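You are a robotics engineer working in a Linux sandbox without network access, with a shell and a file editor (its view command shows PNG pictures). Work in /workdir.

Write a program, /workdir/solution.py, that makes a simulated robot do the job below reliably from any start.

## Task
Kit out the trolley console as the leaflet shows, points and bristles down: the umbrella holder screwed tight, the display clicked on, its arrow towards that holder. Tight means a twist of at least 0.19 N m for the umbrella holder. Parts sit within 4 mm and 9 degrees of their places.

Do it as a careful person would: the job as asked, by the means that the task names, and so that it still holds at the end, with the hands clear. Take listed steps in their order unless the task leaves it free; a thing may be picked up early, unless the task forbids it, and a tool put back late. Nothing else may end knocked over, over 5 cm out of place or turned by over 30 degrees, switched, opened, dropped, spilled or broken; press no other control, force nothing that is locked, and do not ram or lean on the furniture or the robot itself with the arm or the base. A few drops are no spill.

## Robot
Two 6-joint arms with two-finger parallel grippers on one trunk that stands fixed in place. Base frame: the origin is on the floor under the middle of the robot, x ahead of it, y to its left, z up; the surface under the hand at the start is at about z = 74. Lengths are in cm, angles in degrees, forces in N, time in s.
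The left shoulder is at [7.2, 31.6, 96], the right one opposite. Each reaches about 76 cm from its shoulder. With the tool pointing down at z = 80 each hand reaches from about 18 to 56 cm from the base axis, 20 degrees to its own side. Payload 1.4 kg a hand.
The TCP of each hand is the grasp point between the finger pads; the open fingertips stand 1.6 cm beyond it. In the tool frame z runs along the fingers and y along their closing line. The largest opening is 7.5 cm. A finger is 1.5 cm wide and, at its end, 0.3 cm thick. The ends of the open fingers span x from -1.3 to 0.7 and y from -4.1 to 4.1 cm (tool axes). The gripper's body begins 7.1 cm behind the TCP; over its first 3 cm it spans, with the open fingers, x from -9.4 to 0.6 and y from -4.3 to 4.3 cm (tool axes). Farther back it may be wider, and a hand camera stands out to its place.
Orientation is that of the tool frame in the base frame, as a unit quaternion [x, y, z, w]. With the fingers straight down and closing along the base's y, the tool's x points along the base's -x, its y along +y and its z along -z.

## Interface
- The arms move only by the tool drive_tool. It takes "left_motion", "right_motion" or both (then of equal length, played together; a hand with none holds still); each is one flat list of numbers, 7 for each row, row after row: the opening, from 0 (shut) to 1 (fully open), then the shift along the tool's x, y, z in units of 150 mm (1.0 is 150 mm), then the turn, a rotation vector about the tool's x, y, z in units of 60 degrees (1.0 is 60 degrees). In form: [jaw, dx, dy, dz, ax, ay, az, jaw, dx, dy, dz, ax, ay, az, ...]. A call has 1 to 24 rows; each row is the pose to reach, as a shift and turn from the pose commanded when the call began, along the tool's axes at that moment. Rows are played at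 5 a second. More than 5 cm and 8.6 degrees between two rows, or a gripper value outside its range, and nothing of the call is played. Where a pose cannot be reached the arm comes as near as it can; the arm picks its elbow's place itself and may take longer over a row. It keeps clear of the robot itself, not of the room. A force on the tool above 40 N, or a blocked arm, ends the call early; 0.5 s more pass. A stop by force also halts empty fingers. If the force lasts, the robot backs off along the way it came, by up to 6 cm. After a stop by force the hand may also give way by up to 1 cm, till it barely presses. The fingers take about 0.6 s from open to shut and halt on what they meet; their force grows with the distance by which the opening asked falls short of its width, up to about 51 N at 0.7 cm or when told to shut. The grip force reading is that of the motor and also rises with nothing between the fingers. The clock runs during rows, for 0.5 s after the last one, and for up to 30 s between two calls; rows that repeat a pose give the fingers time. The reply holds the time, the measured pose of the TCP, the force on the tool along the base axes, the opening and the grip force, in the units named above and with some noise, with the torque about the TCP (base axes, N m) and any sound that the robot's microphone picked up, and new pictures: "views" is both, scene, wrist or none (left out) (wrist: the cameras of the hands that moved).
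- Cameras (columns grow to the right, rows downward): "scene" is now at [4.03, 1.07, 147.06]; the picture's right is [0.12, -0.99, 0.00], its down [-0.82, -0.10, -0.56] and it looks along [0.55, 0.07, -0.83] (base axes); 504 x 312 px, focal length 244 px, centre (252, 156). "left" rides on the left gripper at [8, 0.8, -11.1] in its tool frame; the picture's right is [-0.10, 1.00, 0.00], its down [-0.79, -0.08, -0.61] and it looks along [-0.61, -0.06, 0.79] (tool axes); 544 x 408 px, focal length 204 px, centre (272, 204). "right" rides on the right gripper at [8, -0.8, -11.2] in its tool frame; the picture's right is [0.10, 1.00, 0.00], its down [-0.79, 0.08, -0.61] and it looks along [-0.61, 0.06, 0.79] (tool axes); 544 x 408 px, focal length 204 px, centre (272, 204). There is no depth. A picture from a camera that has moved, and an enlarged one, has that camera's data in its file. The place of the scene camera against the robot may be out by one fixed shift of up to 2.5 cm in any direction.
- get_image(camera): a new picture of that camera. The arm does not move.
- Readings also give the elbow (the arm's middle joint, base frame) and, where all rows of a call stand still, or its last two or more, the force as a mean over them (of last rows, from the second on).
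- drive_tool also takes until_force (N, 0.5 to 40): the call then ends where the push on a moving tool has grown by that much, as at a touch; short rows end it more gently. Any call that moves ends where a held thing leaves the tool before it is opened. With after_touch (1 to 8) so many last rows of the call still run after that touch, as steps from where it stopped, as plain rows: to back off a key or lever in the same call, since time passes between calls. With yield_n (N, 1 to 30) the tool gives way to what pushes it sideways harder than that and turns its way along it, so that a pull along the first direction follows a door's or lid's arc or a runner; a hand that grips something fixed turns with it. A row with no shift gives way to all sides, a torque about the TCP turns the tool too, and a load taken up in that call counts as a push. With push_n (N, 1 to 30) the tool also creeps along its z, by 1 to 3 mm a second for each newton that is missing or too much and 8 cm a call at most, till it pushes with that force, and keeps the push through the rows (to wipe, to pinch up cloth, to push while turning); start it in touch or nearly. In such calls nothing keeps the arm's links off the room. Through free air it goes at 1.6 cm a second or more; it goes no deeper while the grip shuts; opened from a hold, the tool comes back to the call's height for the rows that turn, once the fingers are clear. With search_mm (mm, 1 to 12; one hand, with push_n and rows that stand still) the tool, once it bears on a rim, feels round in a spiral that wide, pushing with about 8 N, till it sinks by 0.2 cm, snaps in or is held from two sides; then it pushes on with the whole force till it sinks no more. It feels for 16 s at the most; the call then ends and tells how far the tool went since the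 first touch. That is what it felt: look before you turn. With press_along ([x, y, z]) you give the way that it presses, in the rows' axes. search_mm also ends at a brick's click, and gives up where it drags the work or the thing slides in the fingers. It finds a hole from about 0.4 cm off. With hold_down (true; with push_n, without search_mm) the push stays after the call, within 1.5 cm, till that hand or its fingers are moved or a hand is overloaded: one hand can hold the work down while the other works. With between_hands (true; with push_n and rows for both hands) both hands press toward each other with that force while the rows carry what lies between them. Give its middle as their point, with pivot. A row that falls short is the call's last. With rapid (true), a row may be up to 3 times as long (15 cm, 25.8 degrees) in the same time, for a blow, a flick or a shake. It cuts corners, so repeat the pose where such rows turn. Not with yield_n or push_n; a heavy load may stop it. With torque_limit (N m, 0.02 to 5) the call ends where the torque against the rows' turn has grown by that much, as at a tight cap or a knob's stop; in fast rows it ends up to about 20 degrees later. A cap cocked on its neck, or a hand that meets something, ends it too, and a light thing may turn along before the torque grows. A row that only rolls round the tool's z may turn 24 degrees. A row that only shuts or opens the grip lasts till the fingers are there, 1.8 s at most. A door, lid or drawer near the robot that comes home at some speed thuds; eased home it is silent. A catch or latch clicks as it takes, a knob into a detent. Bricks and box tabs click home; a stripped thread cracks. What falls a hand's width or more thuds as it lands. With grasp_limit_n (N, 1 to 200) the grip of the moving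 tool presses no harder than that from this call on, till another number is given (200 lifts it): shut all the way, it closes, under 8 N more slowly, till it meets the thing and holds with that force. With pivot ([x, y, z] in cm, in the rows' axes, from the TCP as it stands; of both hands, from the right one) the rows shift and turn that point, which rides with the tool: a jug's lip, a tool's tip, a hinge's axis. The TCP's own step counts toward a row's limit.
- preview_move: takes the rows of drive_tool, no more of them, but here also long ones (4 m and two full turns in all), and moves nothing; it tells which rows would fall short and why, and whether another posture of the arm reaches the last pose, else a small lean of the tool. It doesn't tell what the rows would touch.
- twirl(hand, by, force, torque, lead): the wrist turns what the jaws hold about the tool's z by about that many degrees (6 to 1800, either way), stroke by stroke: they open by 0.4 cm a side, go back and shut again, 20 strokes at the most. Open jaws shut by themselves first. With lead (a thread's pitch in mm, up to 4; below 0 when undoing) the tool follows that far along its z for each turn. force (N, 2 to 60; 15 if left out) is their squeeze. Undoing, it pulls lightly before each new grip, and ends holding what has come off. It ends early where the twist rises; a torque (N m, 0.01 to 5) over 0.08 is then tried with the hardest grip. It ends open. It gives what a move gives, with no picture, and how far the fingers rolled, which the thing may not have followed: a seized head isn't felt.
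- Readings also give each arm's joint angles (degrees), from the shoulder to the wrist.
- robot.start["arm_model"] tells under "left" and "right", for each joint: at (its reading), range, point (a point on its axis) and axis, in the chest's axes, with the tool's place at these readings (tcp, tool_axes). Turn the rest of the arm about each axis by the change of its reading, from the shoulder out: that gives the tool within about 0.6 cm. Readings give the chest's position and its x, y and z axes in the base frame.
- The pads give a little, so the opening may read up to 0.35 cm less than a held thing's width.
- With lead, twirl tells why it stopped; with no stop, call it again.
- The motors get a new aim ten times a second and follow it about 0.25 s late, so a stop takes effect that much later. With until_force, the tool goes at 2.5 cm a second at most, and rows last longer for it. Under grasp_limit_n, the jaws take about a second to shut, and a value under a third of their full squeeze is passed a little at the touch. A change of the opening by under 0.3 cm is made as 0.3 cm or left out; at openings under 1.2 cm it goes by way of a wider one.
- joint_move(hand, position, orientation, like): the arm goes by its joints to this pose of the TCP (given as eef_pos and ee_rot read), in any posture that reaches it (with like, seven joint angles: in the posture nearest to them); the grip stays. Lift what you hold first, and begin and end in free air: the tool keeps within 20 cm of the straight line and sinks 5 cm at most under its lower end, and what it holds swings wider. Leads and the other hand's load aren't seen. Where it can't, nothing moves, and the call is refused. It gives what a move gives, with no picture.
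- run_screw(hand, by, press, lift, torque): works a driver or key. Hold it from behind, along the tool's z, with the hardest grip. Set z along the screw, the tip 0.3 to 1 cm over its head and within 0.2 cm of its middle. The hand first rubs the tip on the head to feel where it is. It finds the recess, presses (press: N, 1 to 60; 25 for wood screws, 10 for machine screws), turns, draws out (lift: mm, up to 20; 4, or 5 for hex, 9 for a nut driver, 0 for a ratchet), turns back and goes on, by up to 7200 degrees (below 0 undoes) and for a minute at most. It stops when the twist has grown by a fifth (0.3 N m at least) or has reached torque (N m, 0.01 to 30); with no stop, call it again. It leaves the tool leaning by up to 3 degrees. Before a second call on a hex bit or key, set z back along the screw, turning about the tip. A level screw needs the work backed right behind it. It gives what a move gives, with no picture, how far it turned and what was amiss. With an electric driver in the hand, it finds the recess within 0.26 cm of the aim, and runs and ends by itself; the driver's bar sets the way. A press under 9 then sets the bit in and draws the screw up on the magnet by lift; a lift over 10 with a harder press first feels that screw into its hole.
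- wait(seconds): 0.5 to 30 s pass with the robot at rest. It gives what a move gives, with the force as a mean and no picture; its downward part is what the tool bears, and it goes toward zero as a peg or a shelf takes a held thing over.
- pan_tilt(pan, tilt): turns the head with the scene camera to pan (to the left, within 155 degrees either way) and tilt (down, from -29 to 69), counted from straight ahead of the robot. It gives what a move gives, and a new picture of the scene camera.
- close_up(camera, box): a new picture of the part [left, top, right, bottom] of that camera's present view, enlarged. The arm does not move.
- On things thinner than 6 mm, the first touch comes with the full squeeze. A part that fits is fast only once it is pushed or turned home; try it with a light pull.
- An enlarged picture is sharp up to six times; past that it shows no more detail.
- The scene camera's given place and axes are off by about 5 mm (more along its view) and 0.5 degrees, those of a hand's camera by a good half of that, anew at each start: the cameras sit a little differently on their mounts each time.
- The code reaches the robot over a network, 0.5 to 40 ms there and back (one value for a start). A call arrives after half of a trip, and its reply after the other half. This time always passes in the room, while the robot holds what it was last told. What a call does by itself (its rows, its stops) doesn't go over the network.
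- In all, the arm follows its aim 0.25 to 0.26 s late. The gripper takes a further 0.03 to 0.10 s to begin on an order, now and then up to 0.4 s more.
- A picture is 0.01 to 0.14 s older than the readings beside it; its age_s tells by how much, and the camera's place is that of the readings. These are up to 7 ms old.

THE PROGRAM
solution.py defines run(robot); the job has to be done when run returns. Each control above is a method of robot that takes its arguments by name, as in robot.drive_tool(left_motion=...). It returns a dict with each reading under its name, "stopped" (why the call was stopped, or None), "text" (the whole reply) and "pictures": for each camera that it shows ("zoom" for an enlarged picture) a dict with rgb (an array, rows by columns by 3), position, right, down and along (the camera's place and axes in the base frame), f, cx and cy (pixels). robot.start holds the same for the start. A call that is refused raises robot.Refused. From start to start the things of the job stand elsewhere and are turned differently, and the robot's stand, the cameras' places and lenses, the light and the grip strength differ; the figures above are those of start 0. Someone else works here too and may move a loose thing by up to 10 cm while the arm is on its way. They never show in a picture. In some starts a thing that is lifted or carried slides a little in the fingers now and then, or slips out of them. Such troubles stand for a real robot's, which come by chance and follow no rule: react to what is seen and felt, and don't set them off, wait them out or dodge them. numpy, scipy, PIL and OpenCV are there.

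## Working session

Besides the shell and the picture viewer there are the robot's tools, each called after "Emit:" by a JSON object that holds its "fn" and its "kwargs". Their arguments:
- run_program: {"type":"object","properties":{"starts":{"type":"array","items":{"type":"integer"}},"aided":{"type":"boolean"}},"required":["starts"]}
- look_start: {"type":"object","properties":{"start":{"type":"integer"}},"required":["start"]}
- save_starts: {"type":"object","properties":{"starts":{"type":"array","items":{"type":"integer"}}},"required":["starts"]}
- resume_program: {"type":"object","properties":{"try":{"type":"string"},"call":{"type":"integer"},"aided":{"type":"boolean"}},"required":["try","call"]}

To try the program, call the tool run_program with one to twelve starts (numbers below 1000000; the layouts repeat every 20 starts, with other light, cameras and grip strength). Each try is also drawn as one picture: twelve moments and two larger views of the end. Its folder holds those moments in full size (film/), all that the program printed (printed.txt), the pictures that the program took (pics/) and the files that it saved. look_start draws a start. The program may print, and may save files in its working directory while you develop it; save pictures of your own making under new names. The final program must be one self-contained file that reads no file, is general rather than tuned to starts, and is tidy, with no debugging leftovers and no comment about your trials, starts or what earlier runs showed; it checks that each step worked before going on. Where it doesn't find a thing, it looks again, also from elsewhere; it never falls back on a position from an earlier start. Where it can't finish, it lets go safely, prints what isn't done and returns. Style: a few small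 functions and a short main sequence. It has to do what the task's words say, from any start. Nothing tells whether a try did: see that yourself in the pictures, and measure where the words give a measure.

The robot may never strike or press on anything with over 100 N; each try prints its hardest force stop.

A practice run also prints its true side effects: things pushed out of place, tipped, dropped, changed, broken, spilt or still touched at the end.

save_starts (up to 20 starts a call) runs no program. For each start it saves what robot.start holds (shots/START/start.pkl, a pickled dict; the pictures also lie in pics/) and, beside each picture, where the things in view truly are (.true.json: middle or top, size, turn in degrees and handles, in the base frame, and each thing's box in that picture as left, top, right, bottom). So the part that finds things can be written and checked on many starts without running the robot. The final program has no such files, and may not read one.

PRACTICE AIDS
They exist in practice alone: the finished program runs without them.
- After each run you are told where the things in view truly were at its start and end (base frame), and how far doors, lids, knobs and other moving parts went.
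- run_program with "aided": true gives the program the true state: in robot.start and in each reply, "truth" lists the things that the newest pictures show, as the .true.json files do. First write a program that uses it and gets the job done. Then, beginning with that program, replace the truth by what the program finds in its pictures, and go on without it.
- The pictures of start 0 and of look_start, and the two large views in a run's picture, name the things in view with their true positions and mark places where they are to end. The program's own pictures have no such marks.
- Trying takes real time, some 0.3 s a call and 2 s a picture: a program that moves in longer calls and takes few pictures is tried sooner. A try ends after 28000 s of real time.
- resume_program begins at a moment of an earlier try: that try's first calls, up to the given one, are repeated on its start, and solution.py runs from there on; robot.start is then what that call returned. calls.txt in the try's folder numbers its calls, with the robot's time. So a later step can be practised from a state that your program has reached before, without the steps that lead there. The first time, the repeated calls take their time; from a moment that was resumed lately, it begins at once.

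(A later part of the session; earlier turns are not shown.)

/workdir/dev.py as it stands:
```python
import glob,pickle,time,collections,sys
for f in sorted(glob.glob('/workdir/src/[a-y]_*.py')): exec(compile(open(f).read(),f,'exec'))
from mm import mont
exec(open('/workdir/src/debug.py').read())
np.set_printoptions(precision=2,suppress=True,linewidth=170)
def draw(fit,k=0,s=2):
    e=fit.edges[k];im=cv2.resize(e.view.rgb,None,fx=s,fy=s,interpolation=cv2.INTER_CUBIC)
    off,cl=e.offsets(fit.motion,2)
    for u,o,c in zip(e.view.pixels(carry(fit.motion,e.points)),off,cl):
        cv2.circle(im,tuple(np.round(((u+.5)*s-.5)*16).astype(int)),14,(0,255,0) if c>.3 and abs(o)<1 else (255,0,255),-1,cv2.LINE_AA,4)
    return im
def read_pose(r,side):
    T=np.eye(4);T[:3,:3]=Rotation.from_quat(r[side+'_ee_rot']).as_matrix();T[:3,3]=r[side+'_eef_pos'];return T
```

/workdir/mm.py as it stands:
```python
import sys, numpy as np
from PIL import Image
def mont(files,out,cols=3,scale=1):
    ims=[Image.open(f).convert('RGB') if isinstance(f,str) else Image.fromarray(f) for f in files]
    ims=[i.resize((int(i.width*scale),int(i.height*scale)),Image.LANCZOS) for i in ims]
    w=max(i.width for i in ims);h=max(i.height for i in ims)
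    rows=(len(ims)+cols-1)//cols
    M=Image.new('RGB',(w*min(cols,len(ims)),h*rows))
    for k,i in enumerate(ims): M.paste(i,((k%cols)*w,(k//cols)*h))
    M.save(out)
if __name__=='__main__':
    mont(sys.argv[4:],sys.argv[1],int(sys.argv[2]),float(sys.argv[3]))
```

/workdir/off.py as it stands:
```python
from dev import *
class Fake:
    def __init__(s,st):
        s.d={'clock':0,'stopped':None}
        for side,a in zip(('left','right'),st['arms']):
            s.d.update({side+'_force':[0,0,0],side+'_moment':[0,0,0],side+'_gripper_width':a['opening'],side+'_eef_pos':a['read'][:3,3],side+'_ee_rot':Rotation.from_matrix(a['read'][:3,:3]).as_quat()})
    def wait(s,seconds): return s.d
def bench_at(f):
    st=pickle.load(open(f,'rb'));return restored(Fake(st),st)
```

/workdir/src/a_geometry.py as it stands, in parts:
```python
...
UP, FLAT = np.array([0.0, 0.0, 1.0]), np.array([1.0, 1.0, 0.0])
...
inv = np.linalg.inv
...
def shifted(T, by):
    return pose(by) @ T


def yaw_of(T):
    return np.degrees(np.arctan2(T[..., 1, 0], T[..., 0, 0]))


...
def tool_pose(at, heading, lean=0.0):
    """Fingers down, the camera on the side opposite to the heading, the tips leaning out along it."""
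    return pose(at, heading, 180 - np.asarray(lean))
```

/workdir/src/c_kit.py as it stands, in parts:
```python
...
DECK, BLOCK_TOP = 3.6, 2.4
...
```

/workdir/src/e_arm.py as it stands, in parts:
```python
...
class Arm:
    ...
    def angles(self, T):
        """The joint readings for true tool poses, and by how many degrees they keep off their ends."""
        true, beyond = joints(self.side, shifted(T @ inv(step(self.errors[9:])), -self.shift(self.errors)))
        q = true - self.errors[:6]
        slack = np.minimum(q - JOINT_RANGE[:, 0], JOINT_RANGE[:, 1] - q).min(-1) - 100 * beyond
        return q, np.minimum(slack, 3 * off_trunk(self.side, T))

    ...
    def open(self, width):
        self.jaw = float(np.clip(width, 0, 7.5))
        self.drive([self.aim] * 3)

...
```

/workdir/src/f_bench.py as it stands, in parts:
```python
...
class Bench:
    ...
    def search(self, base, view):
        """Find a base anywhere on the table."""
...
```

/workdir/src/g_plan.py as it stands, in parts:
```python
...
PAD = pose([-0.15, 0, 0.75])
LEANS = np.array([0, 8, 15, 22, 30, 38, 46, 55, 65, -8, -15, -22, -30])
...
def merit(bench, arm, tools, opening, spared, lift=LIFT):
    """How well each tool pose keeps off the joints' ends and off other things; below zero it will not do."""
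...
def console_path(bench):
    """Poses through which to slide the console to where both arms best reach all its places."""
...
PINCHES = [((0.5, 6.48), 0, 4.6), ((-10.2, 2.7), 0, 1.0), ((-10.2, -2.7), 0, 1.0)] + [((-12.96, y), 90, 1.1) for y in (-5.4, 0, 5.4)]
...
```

Emit:
{"fn": "run_program", "kwargs": {"starts": [22,23,24,27,28,29,30,33,34,35,36,38], "aided": true}}

```text
start 22: the program ran to its end; ended at 1025 s after 800 calls; force stops 0; side effects: none; picture: runs/021_start22/film.png
truly, at the start (base frame, cm): trolley console middle [44.1, 1.9, 76.4], turned 9.0 degrees; match ball middle [49.2, 19.9, 78.0], turned 176.0 degrees; match ball middle [50.1, 32.3, 78.0], turned -134.0 degrees; match ball middle [49.6, 26.1, 78.0], turned -84.0 degrees; long tee middle [33.4, 33.9, 77.9], turned -94.0 degrees; long tee middle [32.7, 25.2, 77.9], turned -94.0 degrees; long tee middle [32.4, 20.8, 77.9], turned -94.0 degrees; long tee middle [37.5, 29.2, 77.9], turned -94.0 degrees; short tee middle [33.0, 29.6, 77.1], turned -94.0 degrees; short tee middle [37.9, 33.6, 77.1], turned -94.0 degrees; score pencil middle [37.1, 24.9, 78.9], turned -94.0 degrees; marker pen middle [36.9, 20.4, 79.2], turned -94.0 degrees; marker chip middle [42.5, 22.2, 76.4], turned -94.0 degrees; marker chip middle [43.2, 31.2, 76.4], turned -94.0 degrees; pitch fork middle [38.6, -20.1, 78.2], turned -113.0 degrees; groove cleaner middle [36.6, -24.6, 78.9], turned -113.0 degrees
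truly, at the end (base frame, cm): trolley console middle [40.8, -0.2, 76.4], turned -94.0 degrees; match ball middle [36.2, 10.4, 78.1], turned -94.0 degrees; match ball middle [41.6, 9.9, 78.1], turned -59.0 degrees; match ball middle [47.0, 9.5, 78.1], turned -23.0 degrees; long tee middle [34.4, 3.0, 78.3], turned 56.0 degrees; long tee middle [34.2, 0.2, 78.3], turned 56.0 degrees; long tee middle [34.1, -2.7, 78.3], turned -94.0 degrees; long tee middle [34.5, 5.8, 78.3], turned 56.0 degrees; short tee middle [33.6, -8.3, 77.5], turned -170.0 degrees; short tee middle [33.8, -5.5, 77.5], turned -80.0 degrees; score pencil middle [42.3, 5.0, 79.3], turned 55.0 degrees; marker pen middle [46.2, 4.9, 79.6], turned -49.0 degrees; marker chip middle [38.1, 3.9, 78.0], turned -95.0 degrees; marker chip middle [37.7, -2.1, 78.0], turned -94.0 degrees; pitch fork middle [34.1, -10.9, 78.6], turned -95.0 degrees; groove cleaner middle [37.5, -7.2, 79.4], turned 72.0 degrees

start 23: the program ran to its end; ended at 1263 s after 1036 calls; force stops 0; side effects: none; picture: runs/021_start23/film.png
truly, at the start (base frame, cm): trolley console middle [64.1, -7.3, 76.4], turned -162.0 degrees; match ball middle [61.0, 12.2, 78.0], turned 172.0 degrees; match ball middle [62.7, 24.5, 78.0], turned -138.0 degrees; match ball middle [61.9, 18.3, 78.0], turned -88.0 degrees; long tee middle [46.1, 27.1, 77.9], turned -98.0 degrees; long tee middle [44.9, 18.4, 77.9], turned -98.0 degrees; long tee middle [44.3, 14.0, 77.9], turned -98.0 degrees; long tee middle [49.9, 22.1, 77.9], turned -98.0 degrees; short tee middle [45.5, 22.7, 77.1], turned -98.0 degrees; short tee middle [50.5, 26.5, 77.1], turned -98.0 degrees; score pencil middle [49.3, 17.9, 78.9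], turned -98.0 degrees; marker pen middle [48.8, 13.4, 79.2], turned -98.0 degrees; marker chip middle [54.5, 14.8, 76.4], turned -98.0 degrees; marker chip middle [55.7, 23.7, 76.4], turned -98.0 degrees; pitch fork middle [47.4, -31.9, 78.2], turned -81.0 degrees; groove cleaner middle [48.1, -36.9, 78.9], turned -81.0 degrees
truly, at the end (base frame, cm): trolley console middle [48.1, -4.9, 76.4], turned -95.0 degrees; match ball middle [43.8, 5.8, 78.1], turned -125.0 degrees; match ball middle [49.0, 5.3, 78.1], turned -91.0 degrees; match ball middle [54.4, 4.8, 78.1], turned -115.0 degrees; long tee middle [41.9, -1.5, 78.3], turned -95.0 degrees; long tee middle [41.6, -4.3, 78.3], turned -20.0 degrees; long tee middle [41.2, -7.1, 78.3], turned -95.0 degrees; long tee middle [42.0, 1.2, 78.3], turned -96.0 degrees; short tee middle [40.8, -12.7, 77.5], turned -79.0 degrees; short tee middle [41.1, -10.0, 77.5], turned -110.0 degrees; score pencil middle [49.9, 0.7, 79.2], turned -80.0 degrees; marker pen middle [53.6, 0.1, 79.6], turned -46.0 degrees; marker chip middle [45.5, -0.7, 78.0], turned -96.0 degrees; marker chip middle [45.0, -6.9, 78.0], turned 86.0 degrees; pitch fork middle [41.2, -15.5, 78.6], turned 83.0 degrees; groove cleaner middle [44.7, -11.8, 79.4], turned 100.0 degrees

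start 24: the program ran to its end; ended at 622 s after 385 calls; force stops 0; side effects: none; picture: runs/021_start24/film.png
truly, at the start (base frame, cm): trolley console middle [60.4, -5.0, 76.4], turned -166.0 degrees; match ball middle [64.7, 14.8, 78.0], turned -178.0 degrees; match ball middle [64.3, 27.2, 78.0], turned -128.0 degrees; match ball middle [64.5, 21.0, 78.0], turned -78.0 degrees; long tee middle [47.5, 27.0, 77.9], turned -88.0 degrees; long tee middle [47.8, 18.2, 77.9], turned -88.0 degrees; long tee middle [48.0, 13.8, 77.9], turned -88.0 degrees; long tee middle [52.1, 22.8, 77.9], turned -88.0 degrees; short tee middle [47.6, 22.6, 77.1], turned -88.0 degrees; short tee middle [52.0, 27.2, 77.1], turned -88.0 degrees; score pencil middle [52.2, 18.5, 78.9], turned -88.0 degrees; marker pen middle [52.5, 14.0, 79.2], turned -88.0 degrees; marker chip middle [57.9, 16.4, 76.4], turned -88.0 degrees; marker chip middle [57.5, 25.4, 76.4], turned -88.0 degrees; pitch fork middle [38.3, -25.4, 78.2], turned -89.0 degrees; groove cleaner middle [38.3, -30.4, 78.9], turned -89.0 degrees
truly, at the end (base frame, cm): trolley console middle [59.8, -4.8, 76.4], turned -129.0 degrees; match ball middle [64.7, 14.8, 78.0], turned -178.0 degrees; match ball middle [64.3, 27.2, 78.0], turned -128.0 degrees; match ball middle [64.5, 21.0, 78.0], turned -78.0 degrees; long tee middle [47.5, 27.0, 77.9], turned -88.0 degrees; long tee middle [47.8, 18.2, 77.9], turned -88.0 degrees; long tee middle [48.0, 13.8, 77.9], turned -88.0 degrees; long tee middle [52.1, 22.8, 77.9], turned -88.0 degrees; short tee middle [47.6, 22.6, 77.1], turned -88.0 degrees; short tee middle [52.0, 27.2, 77.1], turned -88.0 degrees; score pencil middle [52.2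, 18.5, 78.9], turned -88.0 degrees; marker pen middle [52.5, 14.0, 79.2], turned -88.0 degrees; marker chip middle [57.9, 16.4, 76.4], turned -88.0 degrees; marker chip middle [57.5, 25.4, 76.4], turned -88.0 degrees; pitch fork middle [38.3, -25.4, 78.2], turned -89.0 degrees; groove cleaner middle [38.3, -30.4, 78.9], turned -89.0 degrees

start 27: the program ran to its end; ended at 1236 s after 908 calls; force stops 0; side effects: none; picture: runs/021_start27/film.png
truly, at the start (base frame, cm): trolley console middle [60.7, -6.4, 76.4], turned 104.0 degrees; match ball middle [56.9, 17.0, 78.0], turned 180.0 degrees; match ball middle [57.0, 29.4, 78.0], turned -130.0 degrees; match ball middle [57.0, 23.2, 78.0], turned -80.0 degrees; long tee middle [40.2, 29.8, 77.9], turned -90.0 degrees; long tee middle [40.2, 21.0, 77.9], turned -90.0 degrees; long tee middle [40.1, 16.6, 77.9], turned -90.0 degrees; long tee middle [44.7, 25.4, 77.9], turned -90.0 degrees; short tee middle [40.2, 25.4, 77.1], turned -90.0 degrees; short tee middle [44.7, 29.8, 77.1], turned -90.0 degrees; score pencil middle [44.6, 21.1, 78.9], turned -90.0 degrees; marker pen middle [44.6, 16.6, 79.2], turned -90.0 degrees; marker chip middle [50.2, 18.8, 76.4], turned -90.0 degrees; marker chip middle [50.2, 27.8, 76.4], turned -90.0 degrees; pitch fork middle [54.0, -29.7, 78.2], turned -115.0 degrees; groove cleaner middle [51.8, -34.2, 78.9], turned -115.0 degrees
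truly, at the end (base frame, cm): trolley console middle [42.9, -3.3, 76.4], turned -94.0 degrees; match ball middle [38.2, 7.3, 78.1], turned -107.0 degrees; match ball middle [43.8, 6.9, 78.1], turned -67.0 degrees; match ball middle [49.1, 6.4, 78.1], turned -24.0 degrees; long tee middle [36.5, -0.1, 78.3], turned 56.0 degrees; long tee middle [36.2, -2.9, 78.3], turned 56.0 degrees; long tee middle [36.1, -5.7, 78.3], turned -94.0 degrees; long tee middle [36.7, 2.7, 78.3], turned -94.0 degrees; short tee middle [35.7, -11.3, 77.5], turned 11.0 degrees; short tee middle [35.9, -8.5, 77.5], turned -82.0 degrees; score pencil middle [44.4, 2.0, 79.2], turned 56.0 degrees; marker pen middle [48.3, 1.9, 79.6], turned -50.0 degrees; marker chip middle [40.2, 0.8, 78.0], turned -95.0 degrees; marker chip middle [39.8, -5.1, 78.0], turned -94.0 degrees; pitch fork middle [36.2, -14.0, 78.6], turned -94.0 degrees; groove cleaner middle [39.5, -10.3, 79.4], turned 16.0 degrees

start 28: the program ran to its end; ended at 1102 s after 851 calls; force stops 0; side effects: none; picture: runs/021_start28/film.png
truly, at the start (base frame, cm): trolley console middle [52.7, 2.4, 76.4], turned -87.0 degrees; match ball middle [55.5, 25.3, 78.0], turned 179.0 degrees; match ball middle [55.7, 37.7, 78.0], turned -131.0 degrees; match ball middle [55.6, 31.5, 78.0], turned -81.0 degrees; long tee middle [38.9, 38.4, 77.9], turned -91.0 degrees; long tee middle [38.8, 29.6, 77.9], turned -91.0 degrees; long tee middle [38.7, 25.2, 77.9], turned -91.0 degrees; long tee middle [43.3, 33.9, 77.9], turned -91.0 degrees; short tee middle [38.8, 34.0, 77.1], turned -91.0 degrees; short tee middle [43.4, 38.3, 77.1], turned -91.0 degrees; score pencil middle [43.2, 29.6, 78.9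], turned -91.0 degrees; marker pen middle [43.2, 25.1, 79.2], turned -91.0 degrees; marker chip middle [48.7, 27.2, 76.4], turned -91.0 degrees; marker chip middle [48.9, 36.2, 76.4], turned -91.0 degrees; pitch fork middle [35.1, -25.7, 78.2], turned -67.0 degrees; groove cleaner middle [37.0, -30.3, 78.9], turned -67.0 degrees
truly, at the end (base frame, cm): trolley console middle [41.1, 0.1, 76.4], turned -95.0 degrees; match ball middle [36.7, 10.7, 78.1], turned -95.0 degrees; match ball middle [41.9, 10.3, 78.1], turned -59.0 degrees; match ball middle [47.3, 9.9, 78.1], turned -9.0 degrees; long tee middle [34.8, 3.3, 78.3], turned 55.0 degrees; long tee middle [34.6, 0.5, 78.3], turned 55.0 degrees; long tee middle [34.3, -2.1, 78.3], turned -96.0 degrees; long tee middle [35.0, 6.2, 78.3], turned 55.0 degrees; short tee middle [33.8, -7.8, 77.5], turned 100.0 degrees; short tee middle [34.1, -5.0, 77.5], turned -81.0 degrees; score pencil middle [42.7, 5.6, 79.2], turned 55.0 degrees; marker pen middle [46.6, 5.2, 79.6], turned -50.0 degrees; marker chip middle [38.5, 4.3, 78.0], turned -96.0 degrees; marker chip middle [37.9, -1.7, 78.0], turned -94.0 degrees; pitch fork middle [34.3, -10.5, 78.6], turned 85.0 degrees; groove cleaner middle [37.7, -6.8, 79.4], turned 85.0 degrees

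start 29: the program ran to its end; ended at 1182 s after 898 calls; force stops 0; side effects: none; picture: runs/021_start29/film.png
truly, at the start (base frame, cm): trolley console middle [60.2, -2.1, 76.4], turned 90.0 degrees; match ball middle [59.5, 19.7, 78.0], turned 151.0 degrees; match ball middle [65.6, 30.5, 78.0], turned -159.0 degrees; match ball middle [62.5, 25.1, 78.0], turned -109.0 degrees; long tee middle [46.8, 31.5, 77.9], turned -119.0 degrees; long tee middle [44.7, 27.6, 77.9], turned -119.0 degrees; long tee middle [52.9, 33.1, 77.9], turned -119.0 degrees; score pencil middle [50.7, 29.4, 78.9], turned -119.0 degrees; marker pen middle [48.6, 25.4, 79.2], turned -119.0 degrees; marker chip middle [54.4, 24.6, 76.4], turned -119.0 degrees; marker chip middle [58.9, 32.4, 76.4], turned -119.0 degrees; pitch fork middle [40.2, -30.1, 78.2], turned -73.0 degrees; groove cleaner middle [41.6, -34.9, 78.9], turned -73.0 degrees; laser finder middle [51.6, -27.9, 81.5], turned -73.0 degrees; score card middle [60.7, -33.2, 79.9], turned -73.0 degrees; distance display middle [44.3, -40.3, 77.2], turned -73.0 degrees
truly, at the end (base frame, cm): trolley console middle [42.9, -3.2, 76.4], turned -93.0 degrees; match ball middle [38.1, 7.3, 78.1], turned 177.0 degrees; match ball middle [43.4, 7.0, 78.1], turned -134.0 degrees; match ball middle [49.0, 6.7, 78.1], turned 147.0 degrees; long tee middle [36.5, -0.3, 78.3], turned 23.0 degrees; long tee middle [36.3, -2.9, 78.3], turned 25.0 degrees; long tee middle [36.3, -5.8, 78.3], turned -107.0 degrees; long tee middle [36.7, 2.7, 78.3], turned 25.0 degrees; short tee middle [35.9, -11.4, 77.5], turned 102.0 degrees; short tee middle [36.0, -8.6, 77.5], turned -79.0 degrees; score pencil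 middle [44.3, 2.2, 79.3], turned 42.0 degrees; marker pen middle [48.2, 2.0, 79.6], turned -63.0 degrees; marker chip middle [40.1, 0.6, 78.0], turned 87.0 degrees; marker chip middle [39.8, -5.4, 78.0], turned 87.0 degrees; pitch fork middle [36.2, -14.1, 78.6], turned 87.0 degrees; groove cleaner middle [39.7, -10.3, 79.4], turned 56.0 degrees

start 30: the program did not end by itself; ended at 66 s after 23 calls; force stops 0; side effects: none; picture: runs/021_start30/film.png
truly, at the start (base frame, cm): trolley console middle [58.0, -0.3, 76.4], turned 158.0 degrees; match ball middle [63.8, 26.2, 78.0], turned -160.0 degrees; match ball middle [59.7, 37.9, 78.0], turned -110.0 degrees; match ball middle [61.7, 32.0, 78.0], turned -60.0 degrees; long tee middle [43.7, 32.6, 77.9], turned -70.0 degrees; long tee middle [46.7, 24.3, 77.9], turned -70.0 degrees; long tee middle [48.1, 20.2, 77.9], turned -70.0 degrees; long tee middle [49.4, 30.0, 77.9], turned -70.0 degrees; short tee middle [45.2, 28.5, 77.1], turned -70.0 degrees; short tee middle [47.9, 34.1, 77.1], turned -70.0 degrees; score pencil middle [50.8, 25.9, 78.9], turned -70.0 degrees; marker pen middle [52.4, 21.7, 79.2], turned -70.0 degrees; marker chip middle [56.8, 25.6, 76.4], turned -70.0 degrees; marker chip middle [53.8, 34.0, 76.4], turned -70.0 degrees; pitch fork middle [51.4, -28.2, 78.2], turned -80.0 degrees; groove cleaner middle [52.2, -33.1, 78.9], turned -80.0 degrees
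truly, at the end (base frame, cm): trolley console middle [58.0, -0.3, 76.4], turned 158.0 degrees; match ball middle [63.8, 26.2, 78.0], turned -160.0 degrees; match ball middle [59.7, 37.9, 78.0], turned -110.0 degrees; match ball middle [61.7, 32.0, 78.0], turned -60.0 degrees; long tee middle [43.7, 32.6, 77.9], turned -70.0 degrees; long tee middle [46.7, 24.3, 77.9], turned -70.0 degrees; long tee middle [48.1, 20.2, 77.9], turned -70.0 degrees; long tee middle [49.4, 30.0, 77.9], turned -70.0 degrees; short tee middle [45.2, 28.5, 77.1], turned -70.0 degrees; short tee middle [47.9, 34.1, 77.1], turned -70.0 degrees; score pencil middle [50.8, 25.9, 78.9], turned -70.0 degrees; marker pen middle [52.4, 21.7, 79.2], turned -70.0 degrees; marker chip middle [56.8, 25.6, 76.4], turned -70.0 degrees; marker chip middle [53.8, 34.0, 76.4], turned -70.0 degrees; pitch fork middle [51.4, -28.2, 78.2], turned -80.0 degrees; groove cleaner middle [52.2, -33.1, 78.9], turned -80.0 degrees
console [0.72 0.3  0.39 0.29 0.27 0.29] [0.81 0.34]
gear block [0.74 0.29 0.41 0.45 0.35 0.3 ] [0.71 0.31]
tee block [0.8  0.26 0.48 0.3  0.33 0.17] [0.78 0.4 ]
-1.63 0.75 [-0.02 -0.01 -0.02  0.03  0.06 -0.03]
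-1.63 0.75 [-0.01 -0.   -0.02  0.01  0.04 -0.02]
-1.63 0.75 [-0.01 -0.   -0.01  0.01  0.03 -0.01]
  [1] look 0.73 848 [ 0.45  0.37 -0.22 -2.01  0.27  7.76]
  [2] look 0.64 822 [ 0.39  0.03 -0.29  0.12 -0.47  0.61]
  [3] fingers 0.78 290 [-0.21 -0.13 -0.47 -0.02  0.02  0.14]
  [4] look 0.65 823 [-0.34  0.14  0.3   0.04 -0.07 -0.02]
route 1 42.57 [3.5 3.5 3.5 3.5 3.5 3.5 3.5 3.5 3.5 3.5]
  [5] look 0.84 850 [ 0.65  0.18  0.41 -0.6   1.27 -0.25]
  [6] look 0.76 797 [-0.58 -0.21  0.38 -0.85 -0.58 -0.32]
  [7] fingers 0.78 268 [-0.22 -0.14  0.46  0.03 -0.04  0.03]
  [8] look 0.77 786 [ 0.16  0.11 -0.39 -0.17 -0.07 -0.06]
route 1 42.27 [3.5 3.5 3.5 3.5 3.5 3.5 3.5 3.5 3.5 3.5]

start 33: the program ran to its end; ended at 1007 s after 774 calls; force stops 0; side effects: none; picture: runs/021_start33/film.png
truly, at the start (base frame, cm): trolley console middle [51.5, -0.7, 76.4], turned 40.0 degrees; match ball middle [57.2, 19.9, 78.0], turned 174.0 degrees; match ball middle [58.5, 32.2, 78.0], turned -136.0 degrees; match ball middle [57.9, 26.1, 78.0], turned -86.0 degrees; long tee middle [41.9, 34.4, 77.9], turned -96.0 degrees; long tee middle [40.9, 25.7, 77.9], turned -96.0 degrees; long tee middle [40.4, 21.3, 77.9], turned -96.0 degrees; long tee middle [45.9, 29.6, 77.9], turned -96.0 degrees; short tee middle [41.4, 30.1, 77.1], turned -96.0 degrees; short tee middle [46.3, 34.0, 77.1], turned -96.0 degrees; score pencil middle [45.3, 25.3, 78.9], turned -96.0 degrees; marker pen middle [44.9, 20.8, 79.2], turned -96.0 degrees; marker chip middle [51.6, 31.3, 76.4], turned -96.0 degrees; pitch fork middle [36.2, -28.8, 78.2], turned -76.0 degrees; groove cleaner middle [37.3, -33.6, 78.9], turned -76.0 degrees; laser finder middle [47.7, -27.1, 81.5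], turned -76.0 degrees
truly, at the end (base frame, cm): trolley console middle [39.7, -1.7, 76.4], turned -95.0 degrees; match ball middle [35.2, 8.8, 78.1], turned 70.0 degrees; match ball middle [40.5, 8.4, 78.1], turned -64.0 degrees; match ball middle [46.1, 7.8, 78.1], turned -10.0 degrees; long tee middle [33.3, 1.5, 78.3], turned 55.0 degrees; long tee middle [33.1, -1.3, 78.3], turned 55.0 degrees; long tee middle [32.9, -4.1, 78.3], turned -110.0 degrees; long tee middle [33.6, 4.3, 78.3], turned 55.0 degrees; short tee middle [32.4, -9.6, 77.5], turned -169.0 degrees; short tee middle [32.6, -6.9, 77.5], turned -96.0 degrees; score pencil middle [41.5, 3.6, 79.3], turned 55.0 degrees; marker pen middle [45.2, 3.3, 79.6], turned -65.0 degrees; marker chip middle [37.0, 2.4, 78.0], turned -95.0 degrees; marker chip middle [36.5, -3.5, 78.0], turned -95.0 degrees; pitch fork middle [32.7, -12.3, 78.6], turned 84.0 degrees; groove cleaner middle [36.3, -8.7, 79.4], turned 25.0 degrees

start 34: the program did not end by itself; ended at 64 s after 22 calls; force stops 0; side effects: none; picture: runs/021_start34/film.png
truly, at the start (base frame, cm): trolley console middle [49.6, -18.5, 76.4], turned -169.0 degrees; match ball middle [56.7, 4.8, 78.0], turned 154.0 degrees; match ball middle [62.1, 15.9, 78.0], turned -156.0 degrees; match ball middle [59.4, 10.4, 78.0], turned -106.0 degrees; long tee middle [47.1, 23.6, 77.9], turned -116.0 degrees; long tee middle [43.3, 15.6, 77.9], turned -116.0 degrees; long tee middle [41.4, 11.7, 77.9], turned -116.0 degrees; long tee middle [49.3, 17.7, 77.9], turned -116.0 degrees; short tee middle [45.2, 19.6, 77.1], turned -116.0 degrees; score pencil middle [47.3, 13.8, 78.9], turned -116.0 degrees;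 marker pen middle [45.5, 9.7, 79.2], turned -116.0 degrees; marker chip middle [51.4, 9.3, 76.4], turned -116.0 degrees; marker chip middle [55.2, 17.4, 76.4], turned -116.0 degrees; pitch fork middle [36.3, -38.0, 78.2], turned -94.0 degrees; groove cleaner middle [35.9, -42.9, 78.9], turned -94.0 degrees; laser finder middle [47.7, -40.1, 81.5], turned -94.0 degrees
truly, at the end (base frame, cm): trolley console middle [49.6, -18.5, 76.4], turned -169.0 degrees; match ball middle [56.7, 4.8, 78.0], turned 154.0 degrees; match ball middle [62.1, 15.9, 78.0], turned -156.0 degrees; match ball middle [59.4, 10.4, 78.0], turned -106.0 degrees; long tee middle [47.1, 23.6, 77.9], turned -116.0 degrees; long tee middle [43.3, 15.6, 77.9], turned -116.0 degrees; long tee middle [41.4, 11.7, 77.9], turned -116.0 degrees; long tee middle [49.3, 17.7, 77.9], turned -116.0 degrees; short tee middle [45.2, 19.6, 77.1], turned -116.0 degrees; short tee middle [51.2, 21.6, 77.1], turned -116.0 degrees; score pencil middle [47.3, 13.8, 78.9], turned -116.0 degrees; marker pen middle [45.5, 9.7, 79.2], turned -116.0 degrees; marker chip middle [51.4, 9.3, 76.4], turned -116.0 degrees; marker chip middle [55.2, 17.4, 76.4], turned -116.0 degrees; pitch fork middle [36.3, -38.0, 78.2], turned -94.0 degrees; groove cleaner middle [35.9, -42.9, 78.9], turned -94.0 degrees
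console [0.79 0.44 0.32 0.33 0.35 0.29] [0.8  0.32]
gear block [0.82 0.34 0.32 0.29 0.46 0.34] [0.75 0.39]
tee block [0.79 0.27 0.21 0.23 0.2  0.25] [0.79 0.43]
-2.32 0.78 [-0.01 -0.   -0.01  0.06 -0.09 -0.05]
-2.32 0.78 [-0.01 -0.   -0.01  0.04 -0.03 -0.03]
-2.32 0.78 [-0.   -0.   -0.    0.02 -0.01 -0.01]
  [1] look 0.81 539 [ 0.1   0.54  0.34 -2.15  0.86  0.39]
  [2] look 0.75 778 [ 0.21 -0.37  0.01  0.03  0.07  0.07]
  [3] fingers 0.86 274 [-0.12 -0.21  0.11  0.07  0.03  0.13]
  [4] look 0.77 763 [-0.09  0.06 -0.2   0.02 -0.11 -0.03]
route 1 42.83 [3.5 3.5 3.5 3.5 3.5 3.5 3.5 3.5 3.5 3.5]
  [5] look 0.78 1244 [ 0.34  0.25 -0.07 -4.56  1.    2.78]
  [6] look 0.82 753 [-0.74 -0.16  0.33 -0.18 -1.6   0.12]
  [7] fingers 0.82 280 [-0.3  -0.07  0.15  0.   -0.1  -0.02]
  [8] look 0.83 743 [ 0.05  0.31 -0.12 -0.09 -0.1  -0.  ]
route 1 41.92 [3.5 3.5 3.5 3.5 3.5 3.5 3.5 3.5 3.5 3.5]

start 35: the program ran to its end; ended at 1076 s after 843 calls; force stops 0; side effects: none; picture: runs/021_start35/film.png
truly, at the start (base frame, cm): trolley console middle [65.5, -4.0, 76.4], turned -20.0 degrees; match ball middle [63.9, 21.5, 78.0], turned -176.0 degrees; match ball middle [63.1, 33.9, 78.0], turned -126.0 degrees; match ball middle [63.5, 27.7, 78.0], turned -76.0 degrees; long tee middle [46.3, 33.2, 77.9], turned -86.0 degrees; long tee middle [46.9, 24.4, 77.9], turned -86.0 degrees; long tee middle [47.1, 20.0, 77.9], turned -86.0 degrees; long tee middle [51.0, 29.1, 77.9], turned -86.0 degrees; short tee middle [46.6, 28.8, 77.1], turned -86.0 degrees; short tee middle [50.8, 33.5, 77.1], turned -86.0 degrees; score pencil middle [51.3, 24.8, 78.9], turned -86.0 degrees; marker pen middle [51.6, 20.3, 79.2], turned -86.0 degrees; marker chip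 middle [56.4, 31.8, 76.4], turned -86.0 degrees; pitch fork middle [53.1, -26.0, 78.2], turned -89.0 degrees; groove cleaner middle [53.1, -31.0, 78.9], turned -89.0 degrees; laser finder middle [64.6, -27.2, 81.5], turned -89.0 degrees
truly, at the end (base frame, cm): trolley console middle [48.1, -4.1, 76.4], turned -96.0 degrees; match ball middle [43.9, 6.6, 78.1], turned -157.0 degrees; match ball middle [49.1, 6.0, 78.1], turned -121.0 degrees; match ball middle [54.6, 5.3, 78.1], turned -162.0 degrees; long tee middle [41.9, -0.7, 78.3], turned 54.0 degrees; long tee middle [41.5, -3.5, 78.3], turned 54.0 degrees; long tee middle [41.2, -6.3, 78.3], turned 54.0 degrees; long tee middle [42.1, 2.0, 78.3], turned 54.0 degrees; short tee middle [40.6, -11.9, 77.5], turned -81.0 degrees; short tee middle [40.9, -9.1, 77.5], turned -111.0 degrees; score pencil middle [49.9, 1.2, 79.3], turned -7.0 degrees; marker pen middle [53.7, 0.8, 79.6], turned -52.0 degrees; marker chip middle [45.5, 0.1, 78.0], turned -96.0 degrees; marker chip middle [44.8, -5.9, 78.0], turned -96.0 degrees; pitch fork middle [40.9, -14.7, 78.6], turned 82.0 degrees; groove cleaner middle [44.5, -11.0, 79.4], turned 76.0 degrees

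start 36: the program ran to its end; ended at 1102 s after 871 calls; force stops 0; side effects: none; picture: runs/021_start36/film.png
truly, at the start (base frame, cm): trolley console middle [50.7, 3.9, 76.4], turned 89.0 degrees; match ball middle [62.0, 38.5, 78.0], turned -146.0 degrees; match ball middle [55.1, 48.8, 78.0], turned -96.0 degrees; match ball middle [58.5, 43.6, 78.0], turned -46.0 degrees; long tee middle [40.9, 39.8, 77.9], turned -56.0 degrees; long tee middle [45.8, 32.5, 77.9], turned -56.0 degrees; long tee middle [48.2, 28.8, 77.9], turned -56.0 degrees; long tee middle [47.1, 38.7, 77.9], turned -56.0 degrees; short tee middle [43.3, 36.2, 77.1], turned -56.0 degrees; short tee middle [44.6, 42.3, 77.1], turned -56.0 degrees; score pencil middle [49.4, 35.0, 78.9], turned -56.0 degrees; marker pen middle [51.9, 31.3, 79.2], turned -56.0 degrees; marker chip middle [55.3, 36.2, 76.4], turned -56.0 degrees; marker chip middle [50.3, 43.7, 76.4], turned -56.0 degrees; pitch fork middle [46.7, -16.8, 78.2], turned -96.0 degrees; groove cleaner middle [46.0, -21.8, 78.9], turned -96.0 degrees
truly, at the end (base frame, cm): trolley console middle [41.4, 2.9, 76.4], turned -95.0 degrees; match ball middle [37.0, 13.4, 78.1], turned -125.0 degrees; match ball middle [42.5, 13.0, 78.1], turned -90.0 degrees; match ball middle [47.8, 12.4, 78.1], turned -115.0 degrees; long tee middle [35.1, 6.1, 78.3], turned 55.0 degrees; long tee middle [34.8, 3.4, 78.3], turned 54.0 degrees; long tee middle [34.6, 0.5, 78.3], turned 55.0 degrees; long tee middle [35.3, 8.9, 78.3], turned 55.0 degrees; short tee middle [34.1, -5.0, 77.5], turned -94.0 degrees; short tee middle [34.3, -2.2, 77.5], turned -81.0 degrees; score pencil middle [43.0, 8.3, 79.3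], turned 55.0 degrees; marker pen middle [47.0, 7.9, 79.6], turned -50.0 degrees; marker chip middle [38.9, 7.0, 78.0], turned -95.0 degrees; marker chip middle [38.2, 1.1, 78.0], turned -95.0 degrees; pitch fork middle [34.3, -7.7, 78.6], turned -95.0 degrees; groove cleaner middle [38.0, -4.1, 79.4], turned 26.0 degrees

start 38: the program ran to its end; ended at 435 s after 237 calls; force stops 0; side effects: none; picture: runs/021_start38/film.png
truly, at the start (base frame, cm): trolley console middle [54.2, -0.9, 76.4], turned 80.0 degrees; match ball middle [60.1, 19.8, 78.0], turned 164.0 degrees; match ball middle [63.4, 31.7, 78.0], turned -146.0 degrees; match ball middle [61.8, 25.8, 78.0], turned -96.0 degrees; long tee middle [47.4, 36.6, 77.9], turned -106.0 degrees; long tee middle [45.0, 28.1, 77.9], turned -106.0 degrees; long tee middle [43.8, 23.9, 77.9], turned -106.0 degrees; long tee middle [50.5, 31.2, 77.9], turned -106.0 degrees; short tee middle [46.2, 32.4, 77.1], turned -106.0 degrees; short tee middle [51.7, 35.4, 77.1], turned -106.0 degrees; score pencil middle [49.3, 27.0, 78.9], turned -106.0 degrees; marker pen middle [48.1, 22.7, 79.2], turned -106.0 degrees; marker chip middle [54.0, 23.3, 76.4], turned -106.0 degrees; marker chip middle [56.4, 32.0, 76.4], turned -106.0 degrees; pitch fork middle [39.2, -28.7, 78.2], turned -78.0 degrees; groove cleaner middle [40.1, -33.6, 78.9], turned -78.0 degrees
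truly, at the end (base frame, cm): trolley console middle [43.2, -2.7, 76.4], turned -94.0 degrees; match ball middle [60.1, 19.8, 78.0], turned 164.0 degrees; match ball middle [63.4, 31.7, 78.0], turned -146.0 degrees; match ball middle [61.8, 25.8, 78.0], turned -96.0 degrees; long tee middle [47.4, 36.6, 77.9], turned -106.0 degrees; long tee middle [45.0, 28.1, 77.9], turned -106.0 degrees; long tee middle [43.8, 23.9, 77.9], turned -106.0 degrees; long tee middle [50.5, 31.2, 77.9], turned -106.0 degrees; short tee middle [46.2, 32.4, 77.1], turned -106.0 degrees; short tee middle [51.7, 35.4, 77.1], turned -106.0 degrees; score pencil middle [49.3, 27.0, 78.9], turned -106.0 degrees; marker pen middle [48.1, 22.7, 79.2], turned -106.0 degrees; marker chip middle [54.0, 23.3, 76.4], turned -106.0 degrees; marker chip middle [56.4, 32.0, 76.4], turned -106.0 degrees; pitch fork middle [39.2, -28.7, 78.2], turned -78.0 degrees; groove cleaner middle [40.1, -33.6, 78.9], turned -78.0 degrees
```

```bash
cd /workdir; ./sm 021; free -m; cat /sys/fs/cgroup/memory.max /sys/fs/cgroup/memory.events 2>/dev/null; dmesg 2>/dev/null | tail -3; tail -3 runs/021_start30/calls.txt | cut -c1-200
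```

```text
## 021_start22 pecks 1 1 1 1 1 7 1 1 1 1 1 2 1 1 1 1 1 1 1 1snap 4slid real 1286
long tee 4 [266] VERDICT ? ? 1 1 0 ? ? 0 2 1 1 1 1 1 1 1 0 0 1
## 021_start23 pecks 1 1 1 1 1 6 1 1 1 1 1 1 1 1 1 1 2 1 1 1snap 3slid real 1586
umbrella holde [36] TEXT 107 right hand out of reach, approached as far as the arm can: row 1 (row 1: joint 4 at its end (1 is at the shoulder); sh
umbrella holde [37] TEXT 109 right hand out of reach, approached as far as the arm can: row 2 (row 2: joint 4 at its end (1 is at the shoulder); sh
score card cal [114] Trouble: the score card is not where it was
long tee 4 [309] VERDICT ? ? 0 1 2 ? ? 0 3 1 2 1 1 1 1 1 1 2 0
## 021_start24 pecks 1 1 0 1snap 0slid real 745.
orange ball ca [65] Trouble: the orange ball is out of reach
orange ball ca [65] Trouble: the orange ball is out of reach
orange ball ca [65] Trouble: the orange ball is out of reach
orange ball ca [65] Trouble: the orange ball is out of reach
orange ball ca [65] raise Trouble("a step keeps failing")
orange ball ca [65] <run_path>.Trouble: a step keeps failing
## 021_start27 pecks 1 1 1 1 1 1 1 1 1 1 1 1 1 1 1 1 1 1 1 1snap 3slid real 1431
score card cal [91] Trouble: the score card is not where it was
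score card cal [94] Trouble: the fingers do not get round the score card
score card cal [100] Trouble: the fingers do not get round the score card
long tee 4 [272] VERDICT ? ? 1 2 1 ? ? 1 1 2 1 1 1 0 0 0 1 0 0
## 021_start28 pecks 3 1 1 1 1 1 1 1 1 1 1 1 1 1 1 1 1 1 1 1snap 2slid real 1344
long tee 4 [272] VERDICT ? ? 1 1 1 ? ? 1 2 1 2 1 2 0 1 1 1 1 0
## 021_start29 pecks 1 1 1 1 1 1 1 1 1 1 1 1 1 1 1 1 1 1 1 1snap 7slid real 1407
 [9] Trouble: things are not where they were
 [9] TRUTH trolley console [51.7, 1.4, 76.4] 89.00 0
long tee 4 [271] VERDICT ? ? 2 1 1 ? ? 0 1 2 2 1 1 1 1 2 0 2 1
## 021_start30 pecks  0snap 0slid 
## 021_start33 pecks 1 1 1 1 1 1 1 1 1 1 1 1 1 1 1 1 1 1 1 1snap 3slid real 1228
long tee 4 [263] VERDICT ? ? 2 1 2 ? ? 0 1 1 1 1 0 1 1 1 1 1 1
## 021_start34 pecks  0snap 0slid 
## 021_start35 pecks 1 1 1 1 1 1 1 1 1 2 1 1 1 1 1 1 1 1 1 1snap 7slid real 1302
long tee 4 [274] VERDICT ? ? 2 1 1 ? ? 1 1 1 1 1 1 1 1 0 0 1 0
## 021_start36 pecks 1 1 1 1 1 1 1 1 1 2 1 1 1 1 1 1 1 1 1 1snap 1slid real 1333
long tee 4 [273] VERDICT ? ? 2 2 2 ? ? 1 1 1 1 1 1 1 0 1 0 1 1
## 021_start38 pecks 1 0 0snap 0slid real 527.
display call 1 [42] TEXT 194 stopped in row 1 (right hand): the held thing left the tool; the commanded pose is now the measured one
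display call 1 [42] Trouble: the arm was stopped on its way
display call 1 [44] Trouble: the display is not where it was
display call 1 [46] Trouble: the display is not where it was
display call 1 [48] Trouble: the display is not where it was
display call 1 [48] raise Trouble("a step keeps failing")
display call 1 [48] <run_path>.Trouble: a step keeps failing
               total        used        free      shared  buff/cache   available
Mem:            3984         372        3483          13         370        3612
Swap:              0           0           0
21 57.0 s get_image
22 62.6 s drive_tool
23 66.4 s drive_tool
```

```bash
cd /workdir && N=24 W=130 X="xxx" ./pt 38 "display"; ./lg 24 | sed -n 17,52p | cut -c1-140; python3 mm.py pics/a.png 2 1.5 runs/021_start38/s0042.jpg runs/021_start24/s0065.jpg
```

```text
===== display call 183 clock 364.90
display heading 90 lean 30 merit 41.51
route 1 51.61 [1.48 2.14 3.5 3.5 3.5 3.16 3.5 2.13 2.14 1.63]
 [38] look .66 1049 [.06 -.01 .1 .19 -.18 .02]
 [39] waiting display .87 128 [-. .06 . -. -. .05]
 reach 1.91 [-.09 -.07 -.03 -.33 .23 -.03] [-.7 1.3 2.]
 [40] look .68 482 [.02 .01 .03 .01 -.18 .]
 reach 0 [-.09 -.03 -.03 -.36 .27 -.14] [-2.1 1.1 2.2]
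gripped 4.32 59.00
 [41] look .66 498 [-.03 -.01 -.04 .24 -.07 .07]
 [42] display .72 228 [.04 -.01 -.05 .08 .27 -.01]
lifted 4.39 [.8 .6 -3.] [.05 -.08 -.16]
 refind console .83 [43.1 -2.3] -94.07
hover 30.80 [28.92 27.71 117.76 8.14 16.92 28.45]
route 5 51.76 [2.07 2.56 3.08 3.5 3.5 3.5 3.5 3.5 2.44 1.35]
 TEXT 194 stopped in row 1 (right hand): the held thing left the tool; the commanded pose is now the measured one
Trouble: the arm was stopped on its way
route 1 3.94 [3.5 3.5 3.5 3.5 3.5 3.5 3.5 3.5 3.5 3.5]
route 1 38.91 [1.16 1.66 3.34 3.5 3.5 3.5 3.5 3.5 3.5 3.5]
 refind console .83 [43.11 -2.29] -94.07
 refind gear block .75 [48.87 -31.83] -78.08
 refind tee block .77 [54.01 28.31] -105.36
display heading 90 lean 30 merit 41.51
route 1 31.67 [3.5 3.5 3.5 3.5 3.5 3.5 3.5 3.5 2.37 2.07]
console goal [43.46 -3.] -95.00 47.77 .69 .27 22
pinch right 4.60 7 22
route 1 68.00 [3.5 3.5 3.5 3.5 3.5 3.5 3.5 3.5 3.5 2.67]
 [9] look .80 743 [-.15 -.13 -.09 .18 -.34 .26]
 [10] waiting console .84 550 [. . . . -. .]
 reach 3 [.05 .16 -.06 -.26 .14 -.23] [-4.2 -.9 .6]
 [11] look .69 553 [-.03 -.19 .06 .04 .06 .22]
 reach 0 [-.03 .25 -.13 -.15 -.04 -.33] [-.3 -.3 1.2]
 [12] look .66 547 [.01 -.05 -.01 -.04 .03 .07]
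 reach 0 [.09 .04 -. .01 -.01 -.23] [-2.9 .2 2.]
 drag [-.49 .38 .08 -.1 .46 -2.14] [.41 2.18] [9.1 3.2 -3.7] [.07 -.03 -.42] 4.61 None
 drag [.16 .35 -.04 -.14 -.68 -1.06] [.65 3.19] [-6.8 -2.8 .8] [.02 -.19 -.43] 4.61 None
 drag [.23 .03 -.07 -.39 -.81 -1.15] [.76 4.47] [-7.6 -1.8 2.7] [.08 .24 -.56] 4.64 None
 drag [.31 -.26 -.01 -.42 -.56 .35] [.72 4.37] [-4.7 -2.1 .6] [-.02 .22 -.43] 4.64 None
 drag [.23 -.32 -.05 -.45 -.26 .51] [.77 4.14] [-3.6 -2.2 1.2] [-.04 .5 -.36] 4.64 None
 drag [.09 -.42 .16 -.73 -.04 .74] [.75 3.91] [-11.5 -2.4 2.8] [-.11 .12 -.44] 4.68 None
 drag [.06 -.39 .13 -.72 .07 .63] [.89 3.96] [-6.5 -2.2 5.2] [-.08 -.09 -.56] 4.68 None
route 1 115.55 [1.59 1.99 2.28 3.5 3.5 3.5 3.5 3.5 3.5 3.5]
 refind console .80 [60.18 -4.67] -127.58
 refind gear block .72 [47.35 -30.5] -89.17
 refind tee block .79 [56.97 21.] -87.88
console goal [43.46 -3.] -95.00 35.22 .69 .27 16
pinch left 1.10 1 16
route 1 86.39 [3.5 3.5 3.5 3.5 3.5 3.5 3.5 3.5 2.64 2.42]
 [13] look .77 871 [-.39 -.18 -.06 .07 -.62 .]
 [14] waiting console .77 685 [-. -. -. . -. .01]
 reach 3 [-.02 . .04 -. .11 .43] [11. -3.6 -1.9]
 [15] look .72 759 [-.06 -.05 .05 .01 -.16 -.]
 reach 0 [-.11 -.01 -.13 .05 .25 .42] [-5.1 2.4 .7]
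 drag [.03 .33 .2 -.01 -.57 1.11] [.24 2.73] [10.4 -4.2 -.2] [.08 .45 .48] 1.40 None
route 1 89.47 [1.83 2.46 2.48 3.5 3.5 3.5 3.5 3.5 3.5 3.5]
 refind console .80 [60.18 -4.66] -127.64
 refind gear block .73 [47.35 -30.51] -89.20
 refind tee block .79 [56.96 21.] -87.88
console goal [43.46 -3.] -95.00 35.22 .69 .27 16
pinch left 1.10 1 16
```

View /workdir/pics/a.png

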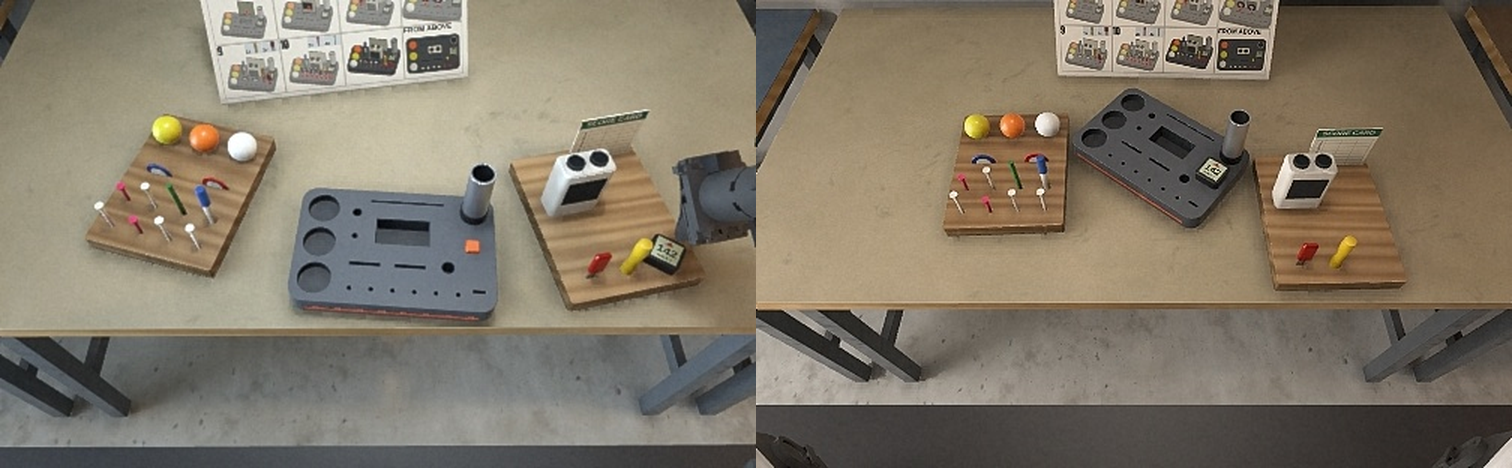

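```bash
cd /workdir && cat > t25.py <<'E'
from off import *
import re,resource
n=re.search(r'umbrella holder call (\d+)',open('runs/021_start24/printed.txt').read())[1]
b=bench_at(f'runs/021_start24/cp{n}.pkl')
mem=lambda:print('MB',resource.getrusage(0).ru_maxrss//1024)
mem();path=console_path(b);mem()
print(np.c_[path[:,:2,3],yaw_of(path)][:8].T)
for arm in b.arms:
  for at,heading,width in PINCHES:
    for h in (heading,heading+180):
      g=tool_pose([*at, DECK - 0.4 - width / 12],h,LEANS[1:9])@inv(PAD);T=path[:4]@g[:,None]
      s=np.minimum(arm.angles(T)[1],arm.angles(shifted(T,3*UP))[1])
      if s.max()>2: print(arm.side,at,h,(s>2).sum(1),(merit(b,arm,T,width+1.6,[b.console],3)>0).sum(1))
mem()
E
python3 t25.py;  N=40 W=130 X="route" ./pt 27 "score card" | grep -v -E "drag|refind"; N=40 W=130 X="route" ./pt 23 "score card" | grep -E "waiting|heading"; N=100 W=250 X="route" ./pt 23 "umbrella" | grep -B3 -A2 "out of reach" 
```

```text
MB 103
console goal [43.46 -3.  ] -95.00 35.22 0.69 0.27 16
MB 1124
[[  60.14   59.96   59.96   59.96   58.46   56.96   55.46   53.96]
 [  -4.5    -4.5    -4.5    -4.5    -4.5    -4.5    -4.5    -4.5 ]
 [-128.33 -117.5  -110.   -102.5   -95.    -87.5   -87.5   -87.5 ]]
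left (-12.96, -5.4) 90 [0 0 2 3 4 4 4 4] [0 0 2 3 2 1 0 0]
left (-12.96, 0) 90 [0 0 0 1 3 4 4 4] [0 0 0 1 1 2 0 0]
left (-12.96, 5.4) 90 [0 0 0 0 0 1 3 4] [0 0 0 0 0 1 0 0]
right (0.5, 6.48) 180 [0 0 0 0 0 1 2 3] [0 0 0 0 0 1 0 0]
right (-10.2, 2.7) 180 [0 0 0 0 0 0 0 1] [0 0 0 0 0 0 0 0]
right (-10.2, -2.7) 180 [0 0 0 0 0 0 4 4] [0 0 0 0 0 0 4 0]
right (-12.96, -5.4) 90 [0 0 0 0 0 0 0 1] [0 0 0 0 0 0 0 0]
MB 1124
===== score card call 320 clock 511.70
score card heading 0 lean 0 merit -1.00
tow [-8 6 0] 20.67 1.70 3.17
 [87] look .68 480 [.21 .06 .02 .48 -.34 -.13]
 [88] waiting groove cleaner .89 49 [-. -. -. .9 -.04 .]
 reach 4.50 [.06 .01 .03 -.13 .16 .04] [8.1 .4 -.2]
 [89] look .64 367 [-.01 -.11 .01 -.08 -.26 -.16]
 reach 0 [. .18 -.12 -.04 .14 .21] [2.9 .3 .3]
score card heading 180 lean 38 merit 40.69
 [90] look .54 782 [-.22 .25 -.04 .16 .37 -.2]
 [91] waiting score card .33 90 [. -. . -.08 .72 -.28]
Trouble: the score card is not where it was
score card heading 180 lean 38 merit 41.05
 [92] look .54 789 [-.09 .01 -.08 .16 -.03 -.03]
 [93] waiting score card .65 88 [-. .01 -. 2.52 .14 -.77]
 [94] look .68 418 [-.22 -.35 -.1 -.05 -.13 -.49]
 reach 5.50 [.43 .51 .35 -.38 .18 .68] [.8 -1.4 -2.1]
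 reach 5.50 [-.1 -.08 -.14 .29 -.02 -.16] [-9.7 3.8 -1.6]
Trouble: the fingers do not get round the score card
score card heading 180 lean 30 merit 43.33
score card heading 0 lean 0 merit -1.00
 [102] waiting groove cleaner .77 64 [. . . -.06 -.07 -.06]
score card heading 180 lean 22 merit 44.87
 [106] waiting score card .63 70 [-. .01 . .32 .2 .82]
 [35] waiting umbrella holder .59 125 [.02 .01 . -. . -.01]
 [36] look .89 309 [.12 .07 -.04 -.07 -.01 -.19]
 reach 3 [-.46 1.1 .24 -3.45 -1.46 .49] [2.4 1.4 -1.8]
 TEXT 107 right hand out of reach, approached as far as the arm can: row 1 (row 1: joint 4 at its end (1 is at the shoulder); short by .3 cm and 2.0 degrees)
 [37] look .89 312 [.03 . -.02 -.03 -.07 -.06]
 reach 3 [-.49 1.1 .26 -3.4 -1.38 .54] [2.1 -.1 -1.7]
 TEXT 109 right hand out of reach, approached as far as the arm can: row 2 (row 2: joint 4 at its end (1 is at the shoulder); short by .5 cm and 2.0 degrees)
 [38] look .90 307 [.07 -.07 -.04 -.03 -.07 -.11]
 reach 3 [-.14 .17 .34 -1.37 -.39 .26] [5.7 .9 -1.]
```

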